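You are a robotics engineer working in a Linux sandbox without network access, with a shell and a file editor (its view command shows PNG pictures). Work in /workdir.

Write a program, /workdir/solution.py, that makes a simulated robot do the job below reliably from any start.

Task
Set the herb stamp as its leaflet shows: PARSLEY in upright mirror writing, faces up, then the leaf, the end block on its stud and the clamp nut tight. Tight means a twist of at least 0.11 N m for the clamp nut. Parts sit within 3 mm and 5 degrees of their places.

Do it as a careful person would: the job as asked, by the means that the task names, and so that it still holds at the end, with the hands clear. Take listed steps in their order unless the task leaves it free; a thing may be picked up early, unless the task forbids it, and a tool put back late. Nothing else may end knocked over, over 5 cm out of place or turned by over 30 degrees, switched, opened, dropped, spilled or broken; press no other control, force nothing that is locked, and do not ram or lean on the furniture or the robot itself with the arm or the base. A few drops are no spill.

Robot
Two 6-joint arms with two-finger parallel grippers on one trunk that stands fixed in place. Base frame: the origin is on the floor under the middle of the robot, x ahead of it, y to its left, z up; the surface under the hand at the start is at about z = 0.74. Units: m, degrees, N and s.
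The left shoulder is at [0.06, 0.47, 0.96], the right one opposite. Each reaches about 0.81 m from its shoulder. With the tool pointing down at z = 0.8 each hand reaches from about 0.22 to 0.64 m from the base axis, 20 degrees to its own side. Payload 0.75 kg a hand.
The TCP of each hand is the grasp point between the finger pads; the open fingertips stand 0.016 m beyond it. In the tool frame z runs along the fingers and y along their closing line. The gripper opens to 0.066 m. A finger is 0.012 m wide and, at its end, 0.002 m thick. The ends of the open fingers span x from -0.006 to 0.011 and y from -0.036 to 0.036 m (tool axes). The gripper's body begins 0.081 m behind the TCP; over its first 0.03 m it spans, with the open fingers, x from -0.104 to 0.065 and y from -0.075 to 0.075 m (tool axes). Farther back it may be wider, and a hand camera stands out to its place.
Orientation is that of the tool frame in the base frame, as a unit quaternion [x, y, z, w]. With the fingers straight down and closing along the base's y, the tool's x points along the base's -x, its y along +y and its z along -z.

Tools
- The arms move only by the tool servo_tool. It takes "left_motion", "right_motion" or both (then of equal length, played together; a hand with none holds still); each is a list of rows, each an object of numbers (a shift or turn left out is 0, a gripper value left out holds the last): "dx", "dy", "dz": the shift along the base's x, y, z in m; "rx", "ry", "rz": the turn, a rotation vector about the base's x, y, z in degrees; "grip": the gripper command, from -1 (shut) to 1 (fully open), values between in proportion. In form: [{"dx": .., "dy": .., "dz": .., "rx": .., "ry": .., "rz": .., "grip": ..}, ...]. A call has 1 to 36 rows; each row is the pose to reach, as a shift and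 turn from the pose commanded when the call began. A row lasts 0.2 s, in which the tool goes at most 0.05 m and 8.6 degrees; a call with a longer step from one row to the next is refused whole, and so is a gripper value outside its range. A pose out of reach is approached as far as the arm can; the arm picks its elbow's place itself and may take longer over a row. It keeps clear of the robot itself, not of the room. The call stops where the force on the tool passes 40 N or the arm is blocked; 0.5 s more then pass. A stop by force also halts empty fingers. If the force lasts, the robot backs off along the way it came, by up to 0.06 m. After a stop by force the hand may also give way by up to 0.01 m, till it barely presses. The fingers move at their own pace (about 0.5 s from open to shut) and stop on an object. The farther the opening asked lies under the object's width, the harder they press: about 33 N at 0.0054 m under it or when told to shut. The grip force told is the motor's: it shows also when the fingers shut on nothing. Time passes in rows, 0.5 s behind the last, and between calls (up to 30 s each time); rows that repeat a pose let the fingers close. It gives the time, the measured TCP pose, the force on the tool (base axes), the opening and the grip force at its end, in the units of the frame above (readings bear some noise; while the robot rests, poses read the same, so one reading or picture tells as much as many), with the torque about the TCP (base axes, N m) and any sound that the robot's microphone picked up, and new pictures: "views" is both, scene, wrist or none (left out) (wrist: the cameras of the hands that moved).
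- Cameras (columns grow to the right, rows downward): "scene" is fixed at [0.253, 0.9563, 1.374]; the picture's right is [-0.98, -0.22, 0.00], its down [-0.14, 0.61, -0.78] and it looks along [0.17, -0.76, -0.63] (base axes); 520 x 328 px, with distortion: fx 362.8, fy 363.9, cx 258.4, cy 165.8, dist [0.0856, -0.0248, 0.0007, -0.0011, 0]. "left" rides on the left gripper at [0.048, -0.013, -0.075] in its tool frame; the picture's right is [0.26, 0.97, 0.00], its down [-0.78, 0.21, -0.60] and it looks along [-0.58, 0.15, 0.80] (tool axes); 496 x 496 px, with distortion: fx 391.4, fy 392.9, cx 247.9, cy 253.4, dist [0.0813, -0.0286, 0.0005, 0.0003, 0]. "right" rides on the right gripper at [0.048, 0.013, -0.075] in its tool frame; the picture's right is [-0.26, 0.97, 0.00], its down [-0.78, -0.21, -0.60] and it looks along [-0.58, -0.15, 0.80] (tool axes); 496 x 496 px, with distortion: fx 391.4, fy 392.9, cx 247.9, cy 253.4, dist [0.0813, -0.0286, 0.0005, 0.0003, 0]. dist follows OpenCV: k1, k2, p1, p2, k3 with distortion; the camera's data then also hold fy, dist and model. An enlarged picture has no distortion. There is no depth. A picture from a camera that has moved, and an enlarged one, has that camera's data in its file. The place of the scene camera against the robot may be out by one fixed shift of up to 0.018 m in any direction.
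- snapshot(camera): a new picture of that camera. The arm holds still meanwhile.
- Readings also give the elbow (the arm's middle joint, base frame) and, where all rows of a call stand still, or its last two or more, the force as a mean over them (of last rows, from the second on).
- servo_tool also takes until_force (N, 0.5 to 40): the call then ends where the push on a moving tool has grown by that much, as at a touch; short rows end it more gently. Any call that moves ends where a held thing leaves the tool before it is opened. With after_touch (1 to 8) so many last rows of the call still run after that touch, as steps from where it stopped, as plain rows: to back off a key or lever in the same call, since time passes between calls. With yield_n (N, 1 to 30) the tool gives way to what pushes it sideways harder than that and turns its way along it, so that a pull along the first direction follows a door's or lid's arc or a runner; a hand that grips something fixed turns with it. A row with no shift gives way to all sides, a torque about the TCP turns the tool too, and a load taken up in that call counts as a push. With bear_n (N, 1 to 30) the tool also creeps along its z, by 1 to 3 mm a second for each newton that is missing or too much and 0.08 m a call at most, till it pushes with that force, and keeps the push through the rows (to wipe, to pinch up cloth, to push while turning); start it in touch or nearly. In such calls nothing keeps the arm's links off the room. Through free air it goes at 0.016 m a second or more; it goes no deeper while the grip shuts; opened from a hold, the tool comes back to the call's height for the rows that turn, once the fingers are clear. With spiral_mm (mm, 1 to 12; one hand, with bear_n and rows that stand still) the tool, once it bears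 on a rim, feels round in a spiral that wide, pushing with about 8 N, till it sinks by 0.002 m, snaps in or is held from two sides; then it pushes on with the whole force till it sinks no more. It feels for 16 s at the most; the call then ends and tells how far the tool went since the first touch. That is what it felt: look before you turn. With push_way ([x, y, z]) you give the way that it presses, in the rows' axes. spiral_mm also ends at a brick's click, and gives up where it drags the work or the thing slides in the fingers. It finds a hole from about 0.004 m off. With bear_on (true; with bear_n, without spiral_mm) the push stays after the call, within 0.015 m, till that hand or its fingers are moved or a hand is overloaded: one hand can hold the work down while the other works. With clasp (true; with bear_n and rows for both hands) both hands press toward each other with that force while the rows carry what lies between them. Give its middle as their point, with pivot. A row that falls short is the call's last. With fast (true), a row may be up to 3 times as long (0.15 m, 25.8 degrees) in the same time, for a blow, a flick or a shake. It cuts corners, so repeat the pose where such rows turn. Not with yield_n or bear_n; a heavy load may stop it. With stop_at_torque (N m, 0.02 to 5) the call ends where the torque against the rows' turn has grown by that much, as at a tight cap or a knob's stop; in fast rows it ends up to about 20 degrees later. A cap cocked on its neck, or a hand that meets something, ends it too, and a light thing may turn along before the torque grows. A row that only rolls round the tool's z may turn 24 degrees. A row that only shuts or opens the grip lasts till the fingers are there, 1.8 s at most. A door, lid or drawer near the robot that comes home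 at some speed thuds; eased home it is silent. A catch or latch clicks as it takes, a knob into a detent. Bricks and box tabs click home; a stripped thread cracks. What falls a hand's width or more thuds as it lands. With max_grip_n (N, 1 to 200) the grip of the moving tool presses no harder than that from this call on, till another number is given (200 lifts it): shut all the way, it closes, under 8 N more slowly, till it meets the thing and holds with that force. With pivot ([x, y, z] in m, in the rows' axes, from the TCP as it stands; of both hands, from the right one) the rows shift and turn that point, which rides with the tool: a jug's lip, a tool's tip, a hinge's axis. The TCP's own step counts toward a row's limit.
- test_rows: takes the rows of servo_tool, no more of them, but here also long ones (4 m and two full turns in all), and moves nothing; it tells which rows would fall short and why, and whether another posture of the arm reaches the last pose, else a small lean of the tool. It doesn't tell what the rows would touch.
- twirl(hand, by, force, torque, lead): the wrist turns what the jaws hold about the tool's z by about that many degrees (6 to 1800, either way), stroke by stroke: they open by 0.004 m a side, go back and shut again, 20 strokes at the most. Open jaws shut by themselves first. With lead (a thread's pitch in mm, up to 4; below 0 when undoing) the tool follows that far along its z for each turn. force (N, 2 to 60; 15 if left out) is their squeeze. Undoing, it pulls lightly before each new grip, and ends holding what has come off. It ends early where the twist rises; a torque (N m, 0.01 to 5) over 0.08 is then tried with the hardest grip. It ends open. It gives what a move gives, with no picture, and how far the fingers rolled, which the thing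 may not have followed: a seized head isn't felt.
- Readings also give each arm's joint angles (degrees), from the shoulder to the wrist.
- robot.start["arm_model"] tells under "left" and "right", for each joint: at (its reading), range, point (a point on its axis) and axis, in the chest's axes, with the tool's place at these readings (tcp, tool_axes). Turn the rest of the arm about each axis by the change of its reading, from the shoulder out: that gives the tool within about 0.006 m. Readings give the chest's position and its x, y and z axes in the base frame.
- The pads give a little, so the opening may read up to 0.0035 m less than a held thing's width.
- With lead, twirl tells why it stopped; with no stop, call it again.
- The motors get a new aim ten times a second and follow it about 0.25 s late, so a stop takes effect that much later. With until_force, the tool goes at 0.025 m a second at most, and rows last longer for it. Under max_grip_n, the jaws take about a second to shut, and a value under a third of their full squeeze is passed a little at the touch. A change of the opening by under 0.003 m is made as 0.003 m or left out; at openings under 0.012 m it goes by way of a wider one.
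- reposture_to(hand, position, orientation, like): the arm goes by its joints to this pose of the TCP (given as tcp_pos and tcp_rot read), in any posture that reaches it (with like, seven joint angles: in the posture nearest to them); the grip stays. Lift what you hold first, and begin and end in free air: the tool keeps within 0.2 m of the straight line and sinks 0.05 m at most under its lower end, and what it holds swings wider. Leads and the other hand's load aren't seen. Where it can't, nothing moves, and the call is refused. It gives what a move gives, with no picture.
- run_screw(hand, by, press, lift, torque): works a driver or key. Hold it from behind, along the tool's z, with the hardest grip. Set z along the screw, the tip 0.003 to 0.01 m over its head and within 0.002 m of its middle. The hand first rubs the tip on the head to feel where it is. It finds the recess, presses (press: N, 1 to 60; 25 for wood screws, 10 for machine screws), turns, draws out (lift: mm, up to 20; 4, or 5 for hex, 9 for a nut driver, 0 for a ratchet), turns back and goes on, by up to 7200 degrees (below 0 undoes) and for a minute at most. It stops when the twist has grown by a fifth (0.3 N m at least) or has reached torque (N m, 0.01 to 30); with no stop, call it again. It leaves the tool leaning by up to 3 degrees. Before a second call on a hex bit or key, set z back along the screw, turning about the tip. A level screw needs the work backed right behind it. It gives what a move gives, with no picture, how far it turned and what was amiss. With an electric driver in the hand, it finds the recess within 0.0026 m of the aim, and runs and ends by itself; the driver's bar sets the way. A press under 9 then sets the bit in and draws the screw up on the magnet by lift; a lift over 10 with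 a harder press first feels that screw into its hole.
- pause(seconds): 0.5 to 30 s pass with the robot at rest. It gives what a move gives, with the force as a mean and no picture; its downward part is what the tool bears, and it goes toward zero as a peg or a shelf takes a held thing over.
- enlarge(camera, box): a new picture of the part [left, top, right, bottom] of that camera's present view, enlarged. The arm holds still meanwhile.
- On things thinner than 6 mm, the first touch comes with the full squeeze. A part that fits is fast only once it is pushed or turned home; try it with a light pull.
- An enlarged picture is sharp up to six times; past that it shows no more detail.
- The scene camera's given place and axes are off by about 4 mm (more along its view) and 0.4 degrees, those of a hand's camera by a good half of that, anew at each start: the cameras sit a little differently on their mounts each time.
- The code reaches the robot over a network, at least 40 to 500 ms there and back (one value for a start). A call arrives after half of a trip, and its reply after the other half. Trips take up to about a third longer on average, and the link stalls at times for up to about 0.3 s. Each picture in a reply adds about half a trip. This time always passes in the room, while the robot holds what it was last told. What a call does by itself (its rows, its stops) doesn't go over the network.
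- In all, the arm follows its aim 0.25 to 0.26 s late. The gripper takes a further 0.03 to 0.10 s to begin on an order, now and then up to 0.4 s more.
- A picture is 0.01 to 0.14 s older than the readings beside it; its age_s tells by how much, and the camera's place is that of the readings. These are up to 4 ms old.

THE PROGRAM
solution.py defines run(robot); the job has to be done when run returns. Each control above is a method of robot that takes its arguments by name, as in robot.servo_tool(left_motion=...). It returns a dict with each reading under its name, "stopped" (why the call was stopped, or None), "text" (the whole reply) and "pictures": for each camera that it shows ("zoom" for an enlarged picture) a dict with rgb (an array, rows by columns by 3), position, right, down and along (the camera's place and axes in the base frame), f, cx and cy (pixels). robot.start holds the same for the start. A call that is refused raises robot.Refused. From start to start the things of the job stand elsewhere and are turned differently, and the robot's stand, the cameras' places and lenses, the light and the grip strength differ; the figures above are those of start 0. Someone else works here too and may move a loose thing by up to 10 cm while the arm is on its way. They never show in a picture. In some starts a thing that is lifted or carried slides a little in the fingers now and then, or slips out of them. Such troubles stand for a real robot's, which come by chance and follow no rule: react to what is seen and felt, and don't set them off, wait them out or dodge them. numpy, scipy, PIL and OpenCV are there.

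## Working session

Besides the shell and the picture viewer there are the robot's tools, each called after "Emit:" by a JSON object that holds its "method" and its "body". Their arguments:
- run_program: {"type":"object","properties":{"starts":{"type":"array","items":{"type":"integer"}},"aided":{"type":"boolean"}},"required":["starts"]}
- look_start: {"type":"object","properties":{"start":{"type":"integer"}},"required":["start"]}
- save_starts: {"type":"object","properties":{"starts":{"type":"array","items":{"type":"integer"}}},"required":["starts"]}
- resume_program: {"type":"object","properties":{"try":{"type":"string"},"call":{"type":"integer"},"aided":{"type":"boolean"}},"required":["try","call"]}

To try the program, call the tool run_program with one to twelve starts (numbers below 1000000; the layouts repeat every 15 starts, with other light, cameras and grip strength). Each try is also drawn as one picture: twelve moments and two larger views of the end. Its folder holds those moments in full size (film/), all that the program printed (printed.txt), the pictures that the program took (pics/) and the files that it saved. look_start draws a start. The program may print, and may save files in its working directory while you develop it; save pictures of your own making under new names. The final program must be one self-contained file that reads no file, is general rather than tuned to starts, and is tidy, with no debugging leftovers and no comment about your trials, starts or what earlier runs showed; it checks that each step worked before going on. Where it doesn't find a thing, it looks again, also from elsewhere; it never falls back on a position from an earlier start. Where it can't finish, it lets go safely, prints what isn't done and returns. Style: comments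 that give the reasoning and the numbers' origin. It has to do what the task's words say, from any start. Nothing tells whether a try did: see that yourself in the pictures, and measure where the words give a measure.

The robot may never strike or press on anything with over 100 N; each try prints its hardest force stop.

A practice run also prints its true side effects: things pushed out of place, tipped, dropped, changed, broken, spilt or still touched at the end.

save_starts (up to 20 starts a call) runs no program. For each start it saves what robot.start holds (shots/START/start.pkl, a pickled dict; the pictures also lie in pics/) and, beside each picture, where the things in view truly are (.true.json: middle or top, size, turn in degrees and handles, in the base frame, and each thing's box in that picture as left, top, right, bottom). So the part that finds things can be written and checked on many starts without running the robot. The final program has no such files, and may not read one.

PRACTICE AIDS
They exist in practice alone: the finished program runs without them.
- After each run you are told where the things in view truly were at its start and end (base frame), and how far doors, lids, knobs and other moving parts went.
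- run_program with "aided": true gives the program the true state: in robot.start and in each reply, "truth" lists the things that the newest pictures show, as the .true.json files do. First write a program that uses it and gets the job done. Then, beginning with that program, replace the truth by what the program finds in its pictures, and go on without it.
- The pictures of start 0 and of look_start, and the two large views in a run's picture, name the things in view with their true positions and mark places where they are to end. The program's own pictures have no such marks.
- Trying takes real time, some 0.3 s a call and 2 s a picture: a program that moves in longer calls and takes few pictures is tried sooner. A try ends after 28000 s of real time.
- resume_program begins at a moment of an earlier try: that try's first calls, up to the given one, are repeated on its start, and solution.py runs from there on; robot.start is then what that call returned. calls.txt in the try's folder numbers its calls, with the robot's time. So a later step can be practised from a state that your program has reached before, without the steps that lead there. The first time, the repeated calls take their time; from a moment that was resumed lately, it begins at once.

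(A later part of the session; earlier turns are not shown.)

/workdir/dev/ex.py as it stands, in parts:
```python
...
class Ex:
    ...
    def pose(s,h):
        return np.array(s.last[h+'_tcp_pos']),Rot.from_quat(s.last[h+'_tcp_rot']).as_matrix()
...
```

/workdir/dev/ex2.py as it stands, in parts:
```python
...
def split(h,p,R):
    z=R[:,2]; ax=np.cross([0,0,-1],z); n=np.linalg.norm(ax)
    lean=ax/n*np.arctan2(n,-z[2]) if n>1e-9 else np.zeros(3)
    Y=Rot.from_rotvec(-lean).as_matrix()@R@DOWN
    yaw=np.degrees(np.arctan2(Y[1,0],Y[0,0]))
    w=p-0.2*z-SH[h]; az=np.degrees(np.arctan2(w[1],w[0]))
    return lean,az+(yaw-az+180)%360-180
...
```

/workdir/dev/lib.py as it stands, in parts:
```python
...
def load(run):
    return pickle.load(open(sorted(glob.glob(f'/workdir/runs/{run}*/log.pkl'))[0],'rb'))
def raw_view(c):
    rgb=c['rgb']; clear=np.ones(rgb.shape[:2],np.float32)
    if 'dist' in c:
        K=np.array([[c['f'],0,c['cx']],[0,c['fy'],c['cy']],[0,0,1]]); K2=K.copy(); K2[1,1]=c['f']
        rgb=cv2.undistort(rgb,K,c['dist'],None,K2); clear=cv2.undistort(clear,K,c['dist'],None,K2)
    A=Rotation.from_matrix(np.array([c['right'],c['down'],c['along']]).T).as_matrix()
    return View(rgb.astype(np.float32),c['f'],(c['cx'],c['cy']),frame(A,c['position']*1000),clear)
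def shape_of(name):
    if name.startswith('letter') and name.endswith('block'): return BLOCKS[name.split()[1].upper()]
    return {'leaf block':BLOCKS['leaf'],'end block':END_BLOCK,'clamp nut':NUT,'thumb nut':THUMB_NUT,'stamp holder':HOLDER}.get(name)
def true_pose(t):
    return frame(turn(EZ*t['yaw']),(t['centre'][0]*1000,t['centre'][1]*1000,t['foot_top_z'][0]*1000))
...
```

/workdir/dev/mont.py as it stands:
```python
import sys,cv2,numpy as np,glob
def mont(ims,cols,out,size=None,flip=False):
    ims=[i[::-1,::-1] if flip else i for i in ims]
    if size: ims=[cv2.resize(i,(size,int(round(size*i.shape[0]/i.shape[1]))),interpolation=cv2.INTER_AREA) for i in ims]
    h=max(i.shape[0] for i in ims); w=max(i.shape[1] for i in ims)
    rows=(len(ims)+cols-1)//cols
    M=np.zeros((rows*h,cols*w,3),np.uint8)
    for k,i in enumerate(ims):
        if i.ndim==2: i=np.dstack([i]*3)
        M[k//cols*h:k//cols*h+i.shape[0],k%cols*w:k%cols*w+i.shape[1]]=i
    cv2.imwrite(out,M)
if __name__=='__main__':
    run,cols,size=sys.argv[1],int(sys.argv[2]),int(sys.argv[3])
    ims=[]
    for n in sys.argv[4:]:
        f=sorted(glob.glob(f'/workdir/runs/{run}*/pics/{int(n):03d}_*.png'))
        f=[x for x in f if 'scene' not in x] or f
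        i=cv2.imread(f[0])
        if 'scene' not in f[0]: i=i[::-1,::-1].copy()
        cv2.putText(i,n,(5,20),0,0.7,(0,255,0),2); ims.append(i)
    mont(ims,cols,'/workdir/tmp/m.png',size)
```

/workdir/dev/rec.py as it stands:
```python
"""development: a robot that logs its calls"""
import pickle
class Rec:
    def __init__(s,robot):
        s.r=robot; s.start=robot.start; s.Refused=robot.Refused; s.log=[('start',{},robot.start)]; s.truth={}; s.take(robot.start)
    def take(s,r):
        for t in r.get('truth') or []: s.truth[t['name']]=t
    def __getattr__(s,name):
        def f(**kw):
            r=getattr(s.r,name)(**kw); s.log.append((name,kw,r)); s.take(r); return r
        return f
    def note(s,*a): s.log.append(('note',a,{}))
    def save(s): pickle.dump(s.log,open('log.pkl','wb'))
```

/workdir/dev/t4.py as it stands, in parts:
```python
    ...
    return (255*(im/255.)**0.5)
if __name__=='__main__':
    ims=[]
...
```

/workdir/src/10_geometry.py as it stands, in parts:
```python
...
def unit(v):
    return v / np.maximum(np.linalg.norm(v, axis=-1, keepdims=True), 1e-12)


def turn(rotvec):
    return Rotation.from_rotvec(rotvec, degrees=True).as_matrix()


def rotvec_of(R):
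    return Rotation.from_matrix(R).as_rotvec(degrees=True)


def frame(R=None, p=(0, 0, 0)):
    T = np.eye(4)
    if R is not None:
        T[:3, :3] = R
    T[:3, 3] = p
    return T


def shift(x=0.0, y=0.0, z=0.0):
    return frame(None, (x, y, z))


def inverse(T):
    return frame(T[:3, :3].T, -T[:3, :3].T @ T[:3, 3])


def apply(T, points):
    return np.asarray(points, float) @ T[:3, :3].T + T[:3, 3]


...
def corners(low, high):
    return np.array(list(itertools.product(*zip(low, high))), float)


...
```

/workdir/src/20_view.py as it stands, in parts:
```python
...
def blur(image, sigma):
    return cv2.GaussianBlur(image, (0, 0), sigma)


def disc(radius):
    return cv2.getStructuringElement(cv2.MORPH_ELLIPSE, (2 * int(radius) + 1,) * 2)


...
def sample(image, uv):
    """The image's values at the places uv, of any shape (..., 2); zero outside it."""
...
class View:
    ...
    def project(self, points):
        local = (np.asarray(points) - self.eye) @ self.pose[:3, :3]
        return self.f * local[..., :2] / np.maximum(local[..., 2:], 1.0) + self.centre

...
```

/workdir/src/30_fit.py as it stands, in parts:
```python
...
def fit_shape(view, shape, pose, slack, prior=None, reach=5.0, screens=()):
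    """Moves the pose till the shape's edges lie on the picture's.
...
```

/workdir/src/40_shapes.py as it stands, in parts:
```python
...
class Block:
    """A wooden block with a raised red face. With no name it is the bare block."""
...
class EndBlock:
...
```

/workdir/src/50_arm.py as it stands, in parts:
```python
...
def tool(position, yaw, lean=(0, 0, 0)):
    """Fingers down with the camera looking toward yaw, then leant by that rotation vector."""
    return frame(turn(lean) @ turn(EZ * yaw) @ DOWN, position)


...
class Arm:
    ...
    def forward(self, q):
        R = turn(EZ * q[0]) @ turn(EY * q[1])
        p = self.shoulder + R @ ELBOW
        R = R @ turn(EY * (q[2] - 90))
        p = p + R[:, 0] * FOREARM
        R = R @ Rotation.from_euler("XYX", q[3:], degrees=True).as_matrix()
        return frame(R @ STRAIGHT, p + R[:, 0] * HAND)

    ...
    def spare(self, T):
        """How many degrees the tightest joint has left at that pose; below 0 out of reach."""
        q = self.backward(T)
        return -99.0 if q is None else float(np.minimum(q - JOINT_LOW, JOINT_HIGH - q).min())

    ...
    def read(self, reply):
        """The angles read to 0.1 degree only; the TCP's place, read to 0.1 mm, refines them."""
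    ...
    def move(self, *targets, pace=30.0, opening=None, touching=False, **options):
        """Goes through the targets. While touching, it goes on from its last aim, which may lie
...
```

```bash
cd /workdir; python3 - <<'E'
import pickle
log=pickle.load(open('runs/012_start10/log.pkl','rb'))
for i,(n,kw,r) in enumerate(log[:16]):
    if n=='servo_tool' and 'right_motion' in kw:
        m=kw['right_motion']; print(i,len(m),{k:round(v,4) for k,v in m[-1].items()},r['time_s'],r['stopped'],r['right_tcp_pos'],r['right_joint angles'],r['right_wrist_force'],r.get('right_mean force'))
        print('    ',[l for l in r['text'].split('\n') if not l.startswith(('left','right','chest','time'))])
E
```

```text
2 17 {'dx': 0.2122, 'dy': 0.0069, 'dz': -0.2087, 'rx': 0.2298, 'ry': -1.2711, 'rz': 68.4446} 7.4 None [0.4868, -0.0764, 0.8548] [42.7, 57.1, 0.0, 36.5, 0.0, 87.3, -26.2] [1.4, 0.9, -0.3] None
     []
3 13 {'dx': 0.0026, 'dy': 0.0036, 'dz': -0.0961, 'rx': 0.5392, 'ry': -0.5807, 'rz': 0.0962} 11.1 None [0.4857, -0.0742, 0.7582] [42.9, 63.1, 0.0, 43.2, 0.0, 73.9, -26.2] [-3.6, -3.6, 0.0] None
     []
4 3 {'dx': 0.0, 'dy': 0.0, 'dz': 0.0, 'rx': 0.0, 'ry': 0.0, 'rz': 0.0} 13.0 None [0.4873, -0.0749, 0.7586] [42.7, 63.1, 0.0, 43.2, 0.1, 73.9, -26.3] [-0.4, 0.5, 1.3] [-0.98, -0.95, 0.76]
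     []
5 3 {'dx': 0.0, 'dy': 0.0, 'dz': 0.0, 'rx': 0.0, 'ry': 0.0, 'rz': 0.0} 14.5 None [0.4873, -0.0748, 0.7586] [42.7, 63.1, 0.0, 43.2, 0.1, 73.9, -26.3] [0.2, 0.7, 0.9] [0.04, 0.33, 0.86]
     []
6 13 {'dx': 0.0003, 'dy': -0.001, 'dz': 0.0716, 'rx': 0.1293, 'ry': -0.1394, 'rz': -0.0955} 18.1 None [0.4761, -0.0846, 0.7738] [42.8, 62.9, 0.0, 40.7, 0.1, 81.7, -26.2] [11.5, 12.0, -13.2] None
     []
7 19 {'dx': -0.2295, 'dy': 0.1382, 'dz': 0.0085, 'rx': 0.6872, 'ry': -0.2705, 'rz': 21.027} 21.2 stopped in row 11 (right hand): the arm was blocked; the commanded pose is now the measured one [0.3533, -0.0031, 0.7595] [58.0, 60.8, 0.0, 47.9, -0.4, 78.1, -22.5] [-4.9, -2.9, -1.5] None
     ['stops so far: 1', 'stopped in row 11 (right hand): the arm was blocked; the commanded pose is now the measured one']
8 20 {'dx': -0.0953, 'dy': 0.0646, 'dz': -0.0017, 'rx': 6.2793, 'ry': -2.6949, 'rz': 9.3964} 26.3 None [0.2923, 0.045, 0.7582] [66.0, 57.9, 0.0, 53.8, -1.0, 68.1, -20.9] [4.4, -3.2, 1.6] None
     ['stops so far: 1']
9 3 {'dx': 0.0, 'dy': 0.0, 'dz': 0.0, 'rx': 0.0, 'ry': 0.0, 'rz': 0.0} 29.1 None [0.2923, 0.0446, 0.7583] [66.0, 57.9, 0.0, 53.7, -1.1, 68.3, -20.9] [-1.2, -1.3, -0.6] [-0.61, -1.72, -0.1]
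     ['stops so far: 1']
10 9 {'dx': -0.0127, 'dy': 0.0012, 'dz': 0.1022, 'rx': 0.075, 'ry': 0.8999, 'rz': 0.6101} 31.7 None [0.258, 0.0563, 0.8563] [69.1, 50.2, 0.0, 49.4, 0.8, 80.9, -20.5] [-0.3, 0.3, -1.1] None
     ['stops so far: 1']
11 20 {'dx': 0.0666, 'dy': -0.4507, 'dz': 0.084, 'rx': 0.3397, 'ry': 0.9267, 'rz': -85.9474} 36.8 None [0.328, -0.3862, 0.9511] [16.9, -10.9, 0.0, 123.5, 0.6, 66.8, 12.3] [1.7, 0.9, 1.4] None
     ['stops so far: 1']
12 6 {'dx': -0.0073, 'dy': -0.0128, 'dz': 0.0035, 'rx': 0.1805, 'ry': 0.0257, 'rz': -3.7004} 38.9 None [0.3186, -0.4038, 0.9563] [13.9, -14.1, 0.0, 125.5, 0.7, 67.8, 13.6] [-0.3, -0.1, 0.3] None
     ['stops so far: 1']
```

```bash
cd /workdir
cd dev; cat > err1.py <<'E'
from lib import *
np.set_printoptions(suppress=True,linewidth=200,precision=2)
Block.body,Block.relief,Block.rounding=27.25,2.6,0.6; EndBlock.hole_x=-12.2; EndBlock.hole=4.8
out=[]
for run in ['007_start0','007_start2','007_start5','007_start7','007_start10','007_start13']:
    log=pickle.load(open(f'/workdir/runs/{run}/log.pkl','rb'))
    for i,(n,kw,r) in enumerate(log):
        if n!='servo_tool' or not r.get('pictures'): continue
        h=list(r['pictures'])[0]; c=r['pictures'][h]; v=raw_view(c)
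        ts=[t for t in r['truth'] if shape_of(t['name']) and t['name']!='stamp holder' and not t['tilt'] and 'box' in t]
        if i==2 or i==3: print(r['truth'][:2])
        out.append((run,h,len(ts)))
print(out)
E
python3 err1.py | cut -c1-1500
```

```text
[{'name': 'stamp holder', 'centre': [0.312, 0.169, 0.758], 'size': [0.206, 0.038, 0.035], 'yaw': -68.0, 'tilt': 0, 'foot_top_z': [0.74, 0.775]}, {'name': 'letter e block', 'centre': [0.596, 0.322, 0.755], 'size': [0.017, 0.022, 0.03], 'yaw': 114.0, 'tilt': 0, 'foot_top_z': [0.74, 0.769]}]
[{'name': 'stamp holder', 'centre': [0.312, 0.169, 0.758], 'size': [0.206, 0.038, 0.035], 'yaw': -68.0, 'tilt': 0, 'foot_top_z': [0.74, 0.775]}, {'name': 'letter e block', 'centre': [0.596, 0.322, 0.755], 'size': [0.017, 0.022, 0.03], 'yaw': 114.0, 'tilt': 0, 'foot_top_z': [0.74, 0.769]}]
[{'name': 'stamp holder', 'centre': [0.396, -0.064, 0.758], 'size': [0.206, 0.038, 0.035], 'yaw': -164.0, 'tilt': 0, 'foot_top_z': [0.74, 0.775]}, {'name': 'letter e block', 'centre': [0.427, 0.174, 0.755], 'size': [0.017, 0.022, 0.03], 'yaw': -78.0, 'tilt': 0, 'foot_top_z': [0.74, 0.769]}]
[{'name': 'stamp holder', 'centre': [0.396, -0.064, 0.758], 'size': [0.206, 0.038, 0.035], 'yaw': -164.0, 'tilt': 0, 'foot_top_z': [0.74, 0.775]}, {'name': 'letter e block', 'centre': [0.427, 0.174, 0.755], 'size': [0.017, 0.022, 0.03], 'yaw': -78.0, 'tilt': 0, 'foot_top_z': [0.74, 0.769]}]
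[{'name': 'stamp holder', 'centre': [0.545, -0.002, 0.758], 'size': [0.206, 0.038, 0.035], 'yaw': -95.0, 'tilt': 0, 'foot_top_z': [0.74, 0.775]}, {'name': 'letter e block', 'centre': [0.343, 0.355, 0.755], 'size': [0.017, 0.022, 0.03], 'yaw': -5.0, 'tilt': 0, 'foot_top_z': [0.74, 0.769]}]
[{'name': 'stamp holder', 'centre': [0.545, -0.002, 0.758], 'size': [0.206, 0.038, 0.035], 'yaw': -95.0, 'tilt': 0, 'foot_top_z': [0.74, 0.775]}, {'name': 'letter e block', 'centre': [0.343, 0.355, 0.755], 'size': [0.017, 0.022, 0.03], 'yaw': -5.0, 'tilt': 0, 'foot_top_z': [0.74, 0.769]}]
[{'name': 'stamp holder', 'centre': [0.564, -0.29, 0.758], 'size': [0.206, 0.038, 0.035], 'yaw': 82.0, 'tilt': 0, 'foot_top_z': [0.74, 0.775]}, {'name': 'letter e block', 'centre': [0.331, -0.143, 0.755], 'size': [0.017, 0.022, 0.03], 'yaw': 56.0, 'tilt': 0, 'foot_top_z': [0.74, 0.769]}]
[{'name': 'stamp holder', 'centre': [0.564, -0.29, 0.758], 'size': [0.206, 0.038, 0.035], 'yaw': 82.0, 'tilt': 0, 'foot_top_z': [0.74, 0.775]}, {'name': 'letter e block', 'centre': [0.331, -0.143, 0.755], 'size': [0.017, 0.022, 0.03], 'yaw': 56.0, 'tilt': 0, 'foot_top_z': [0.74, 0.769]}]
[{'name': 'stamp holder', 'centre': [0.488, -0.074, 0.758], 'size': [0.206, 0.038, 0.035], 'yaw': -111.0, 'tilt': 0, 'foot_top_z': [0.74, 0.775]}, {'name': 'letter e block', 'centre': [0.583, 0.059, 0.755], 'size': [0.017, 0.022, 0.03], 'yaw': -146.0, 'tilt': 0, 'foot_top_z': [0.74, 0.769]}]
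[{'name': 'stamp holder', 'centre': [0.488, -0.074, 0.758], 'size': [0.206, 0.038, 0.035], 'yaw': -111.0, 'tilt': 0, 'foot_top_z': [0.74, 0.775]}, {'name': 'letter e block', 'centre': [0.583, 0.059, 0.755], 'size': [0.017, 0.022, 0.03], 'yaw': -146.0, 'tilt': 0, 'foot_top_z': [0.74, 0.769]}]
[{'name': 'stamp holder', 'centre': [0.496, -0.101, 0.758], 'size': [0.206, 0.038, 0.035], 'yaw': -26.0, 'tilt': 0, 'foot_top_z': [0.74, 0.775]}, {'name': 'letter e block', 'centre': [0.784, 0.43, 0.755], 'size': [0.017, 0.022, 0.03], 'yaw': -92.0, 'tilt': 0, 'foot_top_z': [0.74, 0.769]}]
[{'name': 'stamp holder', 'centre': [0.496, -0.101, 0.758], 'size': [0.206, 0.038, 0.035], 'yaw': -26.0, 'tilt': 0, 'foot_top_z': [0.74, 0.775]}, {'name': 'letter e block', 'centre': [0.784, 0.43, 0.755], 'size': [0.017, 0.022, 0.03], 'yaw': -92.0, 'tilt': 0, 'foot_top_z': [0.74, 0.769]}]
[('007_start0', 'right', 0), ('007_start0', 'right', 0), ('007_start0', 'right', 0), ('007_start0', 'right', 0), ('007_start0', 'right', 0), ('007_start0', 'left', 0), ('007_start0', 'left', 0), ('007_start0', 'left', 0), ('007_start0', 'left', 0), ('007_start0', 'left', 0), ('007_start0', 'left', 0), ('007_start0', 'left', 0), ('007_start0', 'left', 0), ('007_start0', 'left', 0), ('007_start0', 'left', 0), ('007_start0', 'right', 0), ('007_start0', 'left', 0), ('007_start0', 'left', 0), ('007_start2', 'right', 0), ('007_start2', 'right', 0), ('007_start2', 'right', 0), ('007_start2', 'right', 0), ('007_start2', 'right', 0), ('007_start2', 'left', 0), ('007_start2', 'left', 0), ('007_start2', 'left', 0), ('007_start2', 'left', 0), ('007_start2', 'left', 0), ('007_start2', 'left', 0), ('007_start2', 'right', 0), ('007_start2', 'right', 0), ('007_start2', 'right', 0), ('007_start2', 'left', 0), ('007_start2', 'right',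 0), ('007_start2', 'left', 0), ('007_start2', 'left', 0), ('007_start5', 'right', 0), ('007_start5', 'right', 0), ('007_start5', 'right', 0), ('007_start5', 'right', 0), ('007_start5', 'right', 0), ('007_start5', 'left', 0), ('007_start5', 'left', 0), ('007_start5', 'left', 0), ('007_start5', 'left', 0), ('007_start5', 'left', 0), ('007_start5', 'left', 0), ('007_start5', 'right', 0), ('007_start5', 'right', 0), ('007_start5', 'right', 0), ('007_start5', 'left', 0), ('007_start5', 'left', 0), ('007_start5', 'left', 0), ('007_start5', 'left', 0), ('007_start5', 'ri
```

```bash
cd /workdir/dev; cat > err1.py <<'E'
from lib import *
np.set_printoptions(suppress=True,linewidth=200,precision=2)
Block.body,Block.relief,Block.rounding=27.25,2.6,0.6; EndBlock.hole_x=-12.2; EndBlock.hole=4.8
class Group:
    step,crease_trust=1.0,0.3
    def __init__(s,items): s.items=items
    def edges(s,eye,step):
        out=[]
        for sh,T in s.items:
            e=sh.edges(apply(inverse(T),eye),max(step,sh.step)); out.append(np.c_[apply(T,e[:,:3]),e[:,3:6]@T[:3,:3].T,e[:,6:9]@T[:3,:3].T,e[:,9]])
        return np.vstack(out)
MT={'left':np.array([48,-12.5,-75.1]),'right':np.array([48,12.5,-75.1])}
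def solve(r,h,truth):
    v=raw_view(r['pictures'][h])
    v.clear*=1-cv2.dilate(cv2.morphologyEx((v.rgb.max(2)<62).astype(np.uint8),cv2.MORPH_OPEN,disc(14)),disc(3))
    class R: start={**START,**r}
    a=Arm(R,h); v.pose[:3,3]=apply(a.pose,MT[h])
    ts=[t for t in truth.values() if shape_of(t['name']) and t['name'] not in('stamp holder','thumb nut') and not t['tilt']]
    P=np.array([np.array(t['centre'])*1000+(0,0,14) for t in ts if isinstance(shape_of(t['name']),Block)])
    uv=v.project(P); red=blur(v.map('red')*v.clear,4)
    best=None
    for roll in np.arange(-6,6.1,1.5):
      for sc in (0.98,1,1.02):
        c,s=np.cos(np.radians(roll)),np.sin(np.radians(roll)); u=(uv-v.centre)@np.array([[c,s],[-s,c]])*sc+v.centre
        D=np.array(list(itertools.product(np.arange(-45,46,1.5),repeat=2))); S=np.sqrt(sample(red,u[None]+D[:,None])).sum(1); k=np.argmax(S)
        if best is None or S[k]>best[0]: best=(S[k],u+D[k])
    u=best[1]; ok=sample(red,u)>0.08
    if ok.sum()<4: return None
    Rr=Rotation.align_vectors(v.ray(u[ok]),unit(P[ok]-v.eye))[0].as_matrix()
    g=Group([(shape_of(t['name']),shift(*-v.eye)@true_pose(t)) for t in ts]); T0=frame(Rr,v.eye)
    f=fit_shape(v,g,T0,(15,15,15,5,5,5),reach=5); f=fit_shape(v,g,f.pose,(15,15,15,5,5,5),reach=3)
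    E=shift(*v.eye)@inverse(f.pose)   # true = E @ read
    return a,E,f.support,ok.sum(),v
if __name__=='__main__':
  out=[]
  for run in ['007_start0','007_start2','007_start5','007_start7','007_start10','007_start13']:
    log=pickle.load(open(f'/workdir/runs/{run}/log.pkl','rb')); START=log[0][2]; truth={}
    for n,kw,r in log:
        for t in r.get('truth') or []: truth[t['name']]=t
    for i,(n,kw,r) in enumerate(log):
        if n not in('servo_tool','start') or not r.get('pictures'): continue
        for h in r['pictures']:
            if h=='scene': continue
            s=solve(r,h,truth)
            if s is None or s[2]<0.45: continue
            a,E,sup,k,v=s; b=turn(-EZ*a.joints[0])
            print(run[4:],h[0],k,'%.2f'%sup,a.joints.round(0),'rot',b@rotvec_of(E[:3,:3]),'tcp',b@(apply(E,a.pose[:3,3])-a.pose[:3,3]))
            out.append((run,h,a.joints,E,k,sup))
  pickle.dump(out,open('/workdir/tmp/err.pkl','wb'))
E
python3 err1.py | sort -s -k1,2
```

```text
start0 l 8 0.84 [-15.   7.  96.  -0.  78. -15.] rot [ 3.68  2.57 -3.11] tcp [1.51 4.11 1.32]
start0 l 7 0.83 [ 11.  -0. 105.   4.  98.  25.] rot [ 3.08  2.83 -2.79] tcp [3.11 0.1  8.16]
start0 l 9 0.81 [-15.  38.  48.  -2. 104.   0.] rot [ 3.11  2.61 -2.26] tcp [2.03 2.71 1.74]
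start0 l 6 0.78 [-36.  37.  52.  -2.  95. -21.] rot [ 3.01  2.69 -2.46] tcp [0.5  8.   0.91]
start0 l 7 0.83 [-40.  20.  77. -14. 100. -26.] rot [ 2.88  2.28 -3.37] tcp [-0.26  9.91 -0.62]
start0 l 8 0.82 [-18.   2. 101.  -8.  98.  -3.] rot [ 2.76  2.24 -3.46] tcp [1.77 7.64 1.56]
start0 l 4 0.82 [-41.  29.  98.   6.  48. -24.] rot [ 3.45  3.05 -3.77] tcp [0.6  5.37 0.53]
start0 l 6 0.77 [-22.  17. 110.   4.  42.  -7.] rot [ 3.67  2.46 -4.18] tcp [ 2.13  3.16 -1.24]
start10 l 8 0.80 [-36.   6.  87.   0.  88. -36.] rot [-5.08  0.08  3.27] tcp [-4.39 -1.54  4.53]
start10 l 5 0.85 [-14.  39.  47.  -2. 104.   1.] rot [-4.75  0.51  2.58] tcp [-0.76  3.11  4.92]
start10 l 7 0.82 [-36.  38.  52.  -2.  95. -22.] rot [-5.07  0.01  2.9 ] tcp [-4.47  2.37  5.34]
start10 l 6 0.81 [-40.  21.  76. -14. 101. -26.] rot [-4.72  0.29  3.28] tcp [-2.61  0.94  8.6 ]
start10 l 4 0.81 [-18.   2. 100.  -8.  99.  -3.] rot [-4.54  0.25  3.79] tcp [-0.29 -1.18  5.28]
start10 r 4 0.85 [ 54.  41.  42.   1. 115. -14.] rot [ 2.13 -0.53  0.6 ] tcp [2.52 1.02 4.22]
start10 r 5 0.75 [ 40.  34.  71.  -2.  78. -35.] rot [ 1.83 -0.9   0.02] tcp [1.08 1.   2.99]
start13 l 11 0.79 [-36.  16.  84.  -0.  81. -36.] rot [-1.46 -2.    3.18] tcp [-0.55 -4.02 -3.1 ]
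start13 l 8 0.84 [-14.  38.  49.  -2. 104.   1.] rot [-0.85 -1.64  3.05] tcp [-0.8  -2.25 -4.59]
start13 l 5 0.85 [-37.  36.  55.  -2.  93. -21.] rot [-1.63 -1.87  3.13] tcp [-0.29 -3.   -2.9 ]
start13 l 4 0.84 [-40.  20.  77. -14. 100. -26.] rot [-0.74 -1.43  3.46] tcp [-1.75 -5.45 -4.01]
start13 l 4 0.85 [-18.   2. 101.  -7.  99.  -2.] rot [-0.48 -1.82  3.33] tcp [-2.72 -3.   -7.17]
start13 l 5 0.77 [-22.  48.  59.  -5.  69.  65.] rot [-1.53 -1.69  3.7 ] tcp [ 0.45 -2.93 -2.89]
start13 l 5 0.70 [-3. 53. 45.  4. 90. 41.] rot [-1.13 -1.67  3.29] tcp [-2.57 -0.05 -6.27]
start2 l 9 0.77 [-41.  12.  87.  -0.  83. -41.] rot [ 1.45  0.86 -1.85] tcp [ 3.68  4.62 -0.52]
start2 l 7 0.85 [-36.  37.  53.  -2.  95. -21.] rot [ 1.41  0.78 -1.55] tcp [ 3.72  1.54 -1.76]
start2 l 6 0.82 [-40.  21.  76. -14. 100. -26.] rot [ 1.18  0.74 -1.86] tcp [ 3.49  2.9  -1.52]
start2 l 4 0.80 [-17.   2. 101.  -7.  98.  -2.] rot [ 1.32  0.44 -1.92] tcp [ 1.97  0.82 -2.85]
start2 l 6 0.72 [-72.  33.  88.  14.  57. -72.] rot [ 1.72  1.   -2.25] tcp [ 3.01  5.05 -0.4 ]
start2 l 5 0.48 [-39.  26. 101.   0.  54.  12.] rot [ 2.14  2.54 -2.85] tcp [ 1.04 -1.04  3.86]
start2 l 4 0.62 [-41.  62.  32.   8.  76. -23.] rot [-0.09  0.35 -1.04] tcp [1.78 0.93 1.95]
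start2 r 7 0.74 [ 54.  42.  41.   1. 114. -14.] rot [ 2.87  0.59 -2.98] tcp [-2.77 -1.44  1.15]
start2 r 6 0.81 [47. 40. 53. -2. 87. 20.] rot [ 3.47  0.48 -3.61] tcp [-2.11 -1.89 -0.  ]
start5 l 7 0.82 [-40.   7.  95.  -0.  79. -40.] rot [ 3.88 -1.68 -1.24] tcp [ 3.69  0.34 -1.13]
start5 l 6 0.85 [-14.  39.  48.  -2. 104.   1.] rot [ 3.81 -1.77 -0.2 ] tcp [ 2.34 -0.88 -1.38]
start5 l 4 0.81 [-36.  37.  52.  -2.  95. -21.] rot [ 3.99 -1.65 -0.23] tcp [ 4.44 -1.97 -2.81]
start5 l 6 0.83 [-39.  20.  77. -14. 100. -25.] rot [ 4.09 -1.45 -0.55] tcp [ 2.66 -0.2  -6.12]
start5 l 7 0.82 [-18.   2. 101.  -7.  98.  -3.] rot [ 3.92 -1.38 -1.05] tcp [ 2.83  2.95 -3.12]
start5 l 4 0.78 [-25.  56.  38.  -1.  84. -99.] rot [ 3.8  -1.5  -0.64] tcp [ 0.98 -2.9  -0.58]
start5 r 5 0.79 [ 54.  42.  41.   1. 115. -14.] rot [-0.57 -0.36  1.59] tcp [-2.81 -0.39  4.79]
start5 r 6 0.65 [ 39.  51.  48.   3.  74. -43.] rot [-1.36 -0.68  1.87] tcp [-4.81 -2.75  1.45]
start5 r 4 0.71 [ 38.  54.  42.   3.  82. -53.] rot [-1.35 -0.52  1.94] tcp [-2.39 -3.63  2.79]
start7 l 7 0.67 [-63.  33.  45.   0. 103. -63.] rot [ 0.23  0.96 -0.9 ] tcp [0.71 0.47 2.81]
start7 l 4 0.79 [-40.  20.  77. -14. 100. -26.] rot [ 0.24  0.82 -1.18] tcp [0.68 0.11 3.91]
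start7 r 7 0.81 [ 54.  41.  43.   0. 113. -15.] rot [-1.8  -0.44  1.95] tcp [ 3.79  2.76 -2.13]
start7 r 7 0.81 [47. 41. 51. -1. 89. 20.] rot [-2.47 -0.7   2.39] tcp [ 3.56  2.66 -1.95]
start7 r 9 0.80 [ 40.  19.  77.  14. 100.  25.] rot [-2.   -1.01  2.17] tcp [ 2.61  1.79 -4.03]
start7 r 6 0.81 [  11.   42.   60.   -2.   76. -112.] rot [-2.2  -0.69  2.84] tcp [-0.35  1.57 -0.39]
start7 r 6 0.80 [ 10.  32.  74.  -2.  74. -89.] rot [-2.23 -0.68  2.93] tcp [-0.3   1.7   0.41]
start7 r 6 0.78 [  11.   47.   53.   -0.   80. -123.] rot [-2.24 -0.76  2.67] tcp [-0.6   1.19 -0.5 ]
start7 r 8 0.70 [ 32.  26.  97.   3.  46. -31.] rot [-2.36 -0.86  3.37] tcp [ 0.93  3.54 -1.15]/workdir/src/20_view.py:59: RuntimeWarning: divide by zero encountered in scalar divide
  return self.f / np.linalg.norm(point - self.eye)
```

```bash
cd /workdir/dev; cat > err2.py <<'E'
from lib import *
np.set_printoptions(suppress=True,linewidth=200,precision=2)
D=pickle.load(open('/workdir/tmp/err.pkl','rb'))
class R: start=pickle.load(open('/workdir/shots/0/start.pkl','rb'))
for key in sorted({d[:2] for d in D}):
    a=Arm(R,key[1]); ds=[d for d in D if d[:2]==key and d[5]>0.68]
    if len(ds)<5: continue
    def mk(kind):
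        def res(x):
            out=[]
            for _,_,q,E,k,s in ds:
                T=a.forward(q); true=E@T
                if kind=='joint': M=a.forward(q+x[:6])
                elif kind=='azim':
                    b=turn(EZ*q[0]); M=frame(turn(b@x[:3])@T[:3,:3],T[:3,3]+b@x[3:6])
                elif kind=='wrist':
                    b=a.forward(np.r_[q[:5],0])[:3,:3]@DOWN; M=frame(turn(b@x[:3])@T[:3,:3],T[:3,3]+b@x[3:6])
                M=M@shift(*x[6:9])
                P=apply(T,(-60,0,200))   # compare where the things are
                out+=list((apply(M@inverse(T),P)-apply(E,P))/1.0)+list(rotvec_of(M[:3,:3]@true[:3,:3].T)/0.3)
            return np.r_[out,x[6:9]/2.3]
        s=least_squares(res,np.zeros(9)); f=s.fun[:-3].reshape(-1,6)
        print(key,kind,len(ds),s.x,'mm',f[:,:3].std(0),'deg',f[:,3:].std(0)*0.3)
    for kind in('joint','azim','wrist'): mk(kind)
E
python3 err2.py
```

```text
('007_start0', 'left') joint 8 [-0.67  0.99 -1.32  3.37  3.08  1.71 -6.09 -0.65 -2.5 ] mm [0.77 1.96 1.46] deg [0.2  0.2  0.13]
('007_start0', 'left') azim 8 [ 3.17  2.73 -3.16 -0.72  4.37 -0.31 -2.51  0.49 -2.45] mm [0.72 2.16 3.04] deg [0.37 0.18 0.61]
('007_start0', 'left') wrist 8 [ 3.35  2.7  -2.64 -2.3   4.43  2.15 -3.34  0.56 -0.  ] mm [1.42 3.65 2.85] deg [0.39 0.24 1.17]
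('007_start10', 'left') joint 5 [ 1.73 -0.2  -0.31 -4.97  0.68 -1.28  0.69  4.94 -0.67] mm [0.55 0.67 0.39] deg [0.1  0.13 0.04]
('007_start10', 'left') azim 5 [-4.85  0.25  3.2   1.02 -1.5   3.8   3.01  3.11 -1.65] mm [0.74 1.48 1.29] deg [0.25 0.1  0.41]
('007_start10', 'left') wrist 5 [-5.32 -0.02  2.21 -3.12 -2.34  5.51 -0.21  2.56  0.  ] mm [0.55 2.49 1.34] deg [0.31 0.18 0.54]
('007_start13', 'left') joint 7 [ 0.32 -0.8   1.56 -1.4  -2.44 -2.63  2.13 -1.08  3.08] mm [1.48 1.38 1.34] deg [0.19 0.19 0.14]
('007_start13', 'left') azim 7 [-1.09 -1.78  3.23 -0.22 -3.1  -1.91  0.9   0.43  2.7 ] mm [0.78 1.93 1.86] deg [0.42 0.14 0.2 ]
('007_start13', 'left') wrist 7 [-1.54 -1.92  3.01  1.54 -1.93 -4.87  2.03 -0.96 -0.  ] mm [1.05 0.91 1.78] deg [0.21 0.22 0.33]
('007_start2', 'left') joint 5 [-0.38  0.32 -0.45  1.59  0.9   1.2  -4.23 -1.71  0.9 ] mm [0.23 0.47 0.94] deg [0.09 0.18 0.05]
('007_start2', 'left') azim 5 [ 1.42  0.76 -1.87 -0.32  2.56 -0.1  -3.83 -1.55  0.79] mm [0.34 0.51 0.57] deg [0.19 0.16 0.22]
('007_start2', 'left') wrist 5 [ 1.62  0.84 -1.63  1.91  3.57 -1.   -1.19 -1.12  0.  ] mm [0.42 0.8  0.73] deg [0.2  0.17 0.45]
('007_start5', 'left') joint 6 [-1.57 -0.16  0.39  3.61 -1.54 -1.21 -1.06 -0.07  0.27] mm [0.94 1.15 0.83] deg [0.11 0.12 0.05]
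('007_start5', 'left') azim 6 [ 3.98 -1.59 -0.72  3.46 -2.61 -1.72 -0.51  2.39  0.77] mm [0.9  1.78 1.73] deg [0.13 0.13 0.38]
('007_start5', 'left') wrist 6 [ 3.95 -1.53 -0.13  5.02 -1.48 -1.99  0.66  2.35  0.  ] mm [0.9  2.03 1.62] deg [0.21 0.12 0.58]
('007_start7', 'right') joint 7 [ 0.89 -0.1   0.35 -2.22 -0.95 -1.38 -1.1   1.83  0.2 ] mm [0.42 0.49 0.6 ] deg [0.06 0.12 0.03]
('007_start7', 'right') azim 7 [-2.16 -0.72  2.62  1.59  0.91 -2.21 -1.34  2.01 -0.99] mm [0.51 0.55 1.24] deg [0.15 0.21 0.45]
('007_start7', 'right') wrist 7 [-2.16 -0.64  2.53  1.33  0.4  -1.07 -1.86  1.35 -0.  ] mm [1.49 1.28 1.2 ] deg [0.29 0.09 0.73]
```

```bash
cd /workdir
cat > solution.py <<'E'
import sys; sys.path.insert(0,'/workdir/dev')
from lib import *
from rec import Rec
def run(robot):
    robot=Rec(robot); L,R=Arm(robot,'left'),Arm(robot,'right')
    R.move(tool((300,-350,1000),60))
    L.move(tool((340,170,900),-60))
    T=frame(turn(EZ*90)@turn(EY*-48)@DOWN,(340,-130,880)); print(R.spare(T))
    R.move(T,views='wrist')
    for yaw in (0,90,-90,-179):
        L.move(tool((340,170,900),yaw),opening=40); robot.snapshot(camera='right')
    robot.save()
E
```

```text
(no output)
```

Emit:
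{"method": "run_program", "body": {"starts": [7], "aided": true}}

```text
start 7: the program ran to its end; ended at 33 s after 12 calls; force stops 0; side effects: none; picture: runs/013_start7/film.png
truly, at the start (base frame, m): stamp holder middle [0.564, -0.29, 0.758], turned 82.0 degrees; letter e block middle [0.331, -0.143, 0.755], turned 56.0 degrees; letter s block middle [0.471, 0.164, 0.751], turned 70.0 degrees; letter a block middle [0.523, -0.143, 0.755], turned -93.0 degrees; letter p block middle [0.579, -0.133, 0.755], turned 1.0 degrees; leaf block middle [0.651, 0.208, 0.755], turned 134.0 degrees; letter y block middle [0.38, -0.125, 0.755], turned -43.0 degrees; letter r block middle [0.473, -0.216, 0.755], turned -145.0 degrees; letter l block middle [0.449, -0.077, 0.755], turned -6.0 degrees; end block middle [0.429, -0.374, 0.748], turned 29.0 degrees; clamp nut middle [0.436, -0.308, 0.746], turned 119.0 degrees; thumb nut middle [0.444, -0.52, 0.747], turned -90.0 degrees; thumb nut middle [0.514, -0.51, 0.747], turned -90.0 degrees; press screw middle [0.619, -0.51, 0.776], turned -90.0 degrees; screw holder middle [0.619, -0.51, 0.757], turned -90.0 degrees; letter f block middle [0.487, 0.113, 0.763], turned -90.0 degrees
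truly, at the end (base frame, m): stamp holder middle [0.564, -0.29, 0.758], turned 82.0 degrees; letter e block middle [0.331, -0.143, 0.755], turned 56.0 degrees; letter s block middle [0.471, 0.164, 0.751], turned 70.0 degrees; letter a block middle [0.523, -0.143, 0.755], turned -93.0 degrees; letter p block middle [0.579, -0.133, 0.755], turned 1.0 degrees; leaf block middle [0.651, 0.208, 0.755], turned 134.0 degrees; letter y block middle [0.38, -0.125, 0.755], turned -43.0 degrees; letter r block middle [0.473, -0.216, 0.755], turned -145.0 degrees; letter l block middle [0.449, -0.077, 0.755], turned -6.0 degrees; end block middle [0.429, -0.374, 0.748], turned 29.0 degrees; clamp nut middle [0.436, -0.308, 0.746], turned 119.0 degrees; letter f block middle [0.487, 0.113, 0.763], turned -90.0 degrees; letter board middle [0.539, 0.05, 0.746], turned -90.0 degrees; letter t block middle [0.539, 0.029, 0.763], turned -90.0 degrees; letter b block middle [0.591, 0.071, 0.763], turned -90.0 degrees; letter v block middle [0.591, -0.013, 0.763], turned -90.0 degrees
23.331734261606115
```

```bash
cd /workdir/dev; python3 - <<'E'
from lib import *
log=load('013_start7'); ims=[]
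class R: start=log[0][2]
L=Arm(R,'left')
for n,kw,r in log[1:]:
    if 'left_tcp_pos' in r: L.read(r)
    if n=='snapshot':
        v=raw_view(r['pictures']['right']); im=cv2.resize((255*(v.rgb[...,::-1]/255)**0.6).astype(np.uint8),None,fx=1.5,fy=1.5)
        P=corners((-104,-75,-111),(65,75,-81)); uv=(v.project(apply(L.pose,P))*1.5).astype(int)
        for i in range(8):
            for j in range(i):
                if (P[i]!=P[j]).sum()==1: cv2.line(im,tuple(uv[i].tolist()),tuple(uv[j].tolist()),(0,255,0),1)
        for p,c in (((0,0,0),(0,0,255)),((48,-12.5,-75),(255,0,255)),((0,0,-200),(0,0,255))):
            cv2.circle(im,tuple((v.project(apply(L.pose,p))*1.5).astype(int).tolist()),3,c,-1)
        ims.append(im[::-1,::-1])
mont(ims,2,'/workdir/tmp/m.png')
E
```

```text
(no output)
```

View /workdir/tmp/m.png

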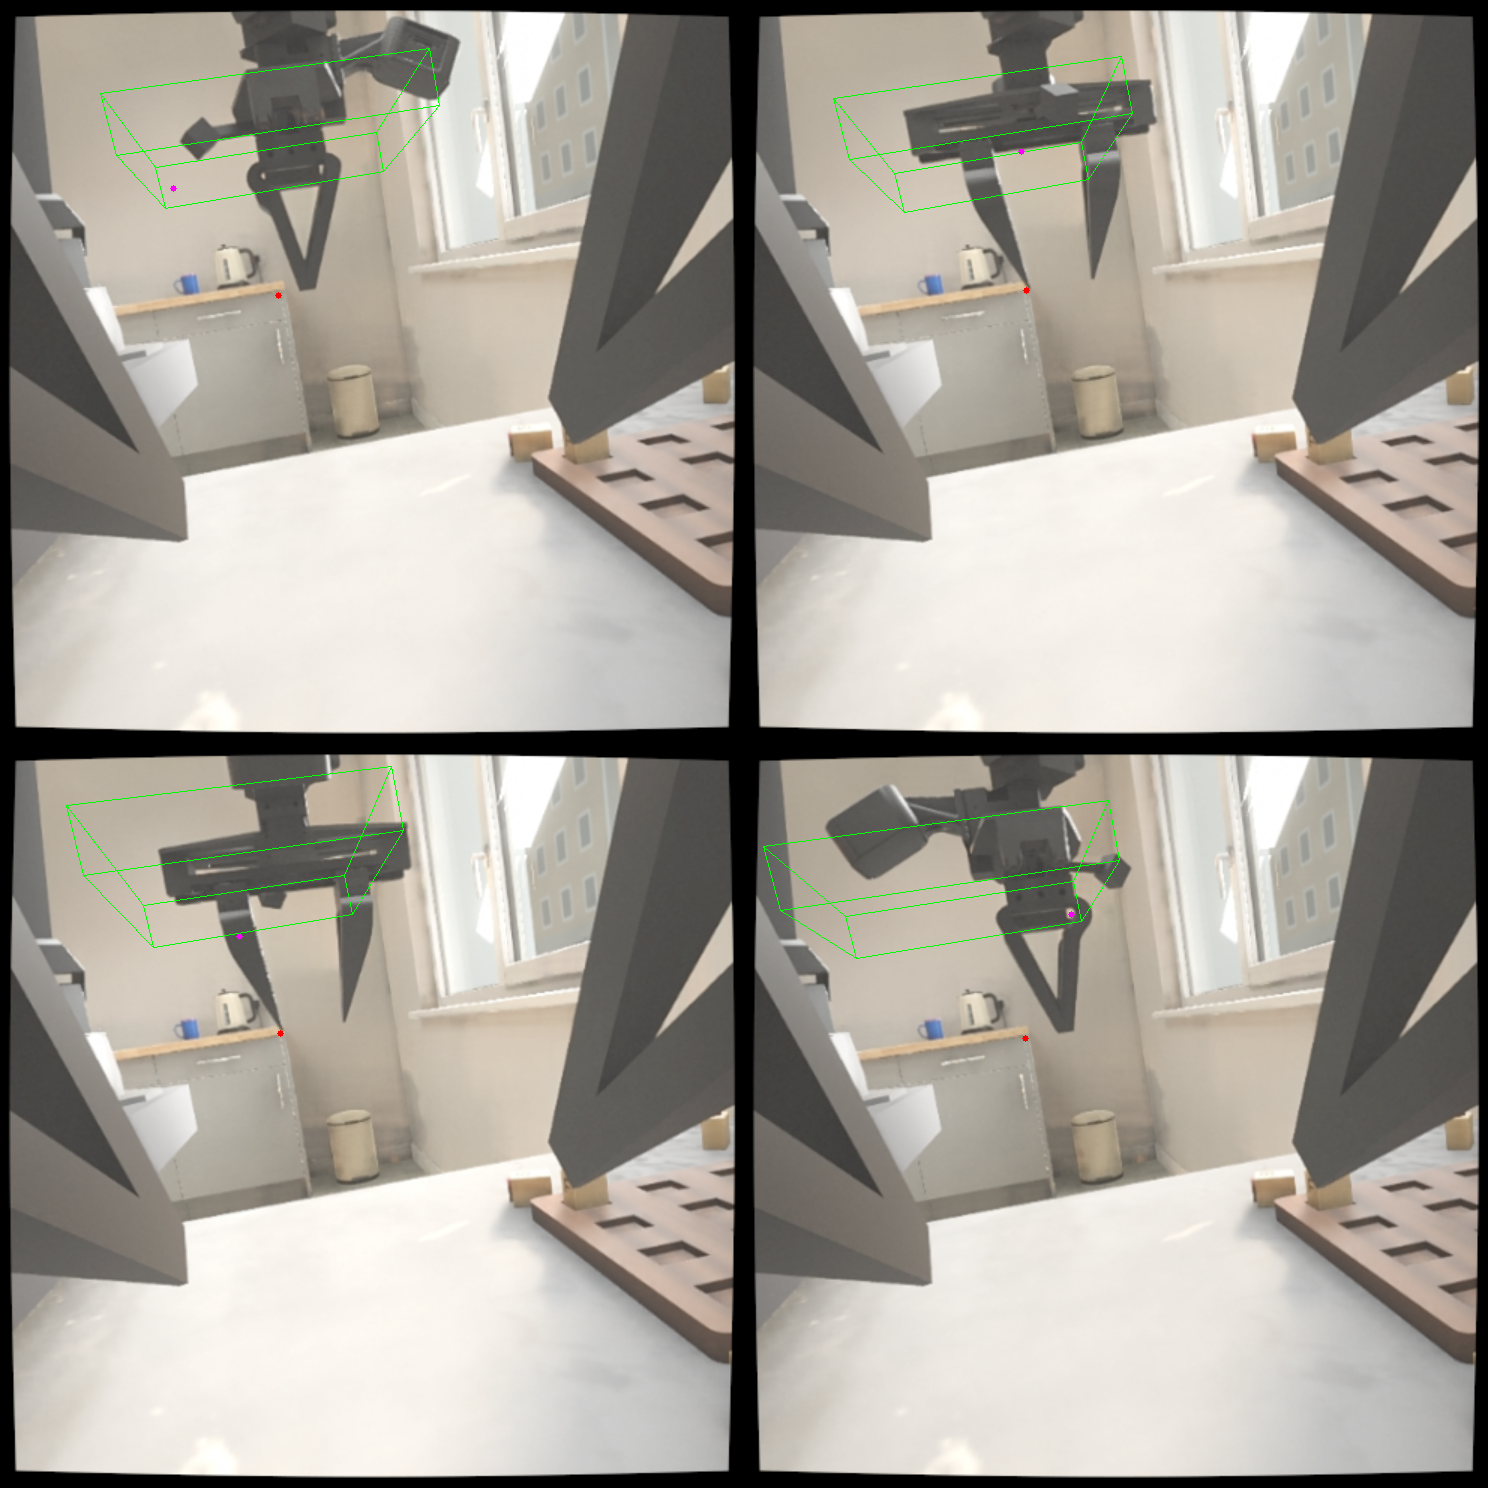

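```bash
cd /workdir
python3 - <<'E'
import pickle
log=pickle.load(open('runs/013_start7/log.pkl','rb'))
for n,kw,r in log:
    if n=='snapshot': print(r.keys(), {k:v for k,v in r['pictures']['right'].items() if k!='rgb'}); break
E
```

```text
dict_keys(['stopped', 'text', 'taken', 'truth', 'pictures']) {'position': array([ 0.3259, -0.2217,  0.89  ]), 'right': array([-0.963 ,  0.1798,  0.2005]), 'down': array([0.2188, 0.0883, 0.9717]), 'along': array([ 0.157 ,  0.9797, -0.1244]), 'f': 391.4, 'cx': 247.9, 'cy': 253.4, 'fy': 392.9, 'dist': array([ 0.0813, -0.0286,  0.0005,  0.0003,  0.    ]), 'model': 'radial', 'age_s': 0.051}
```

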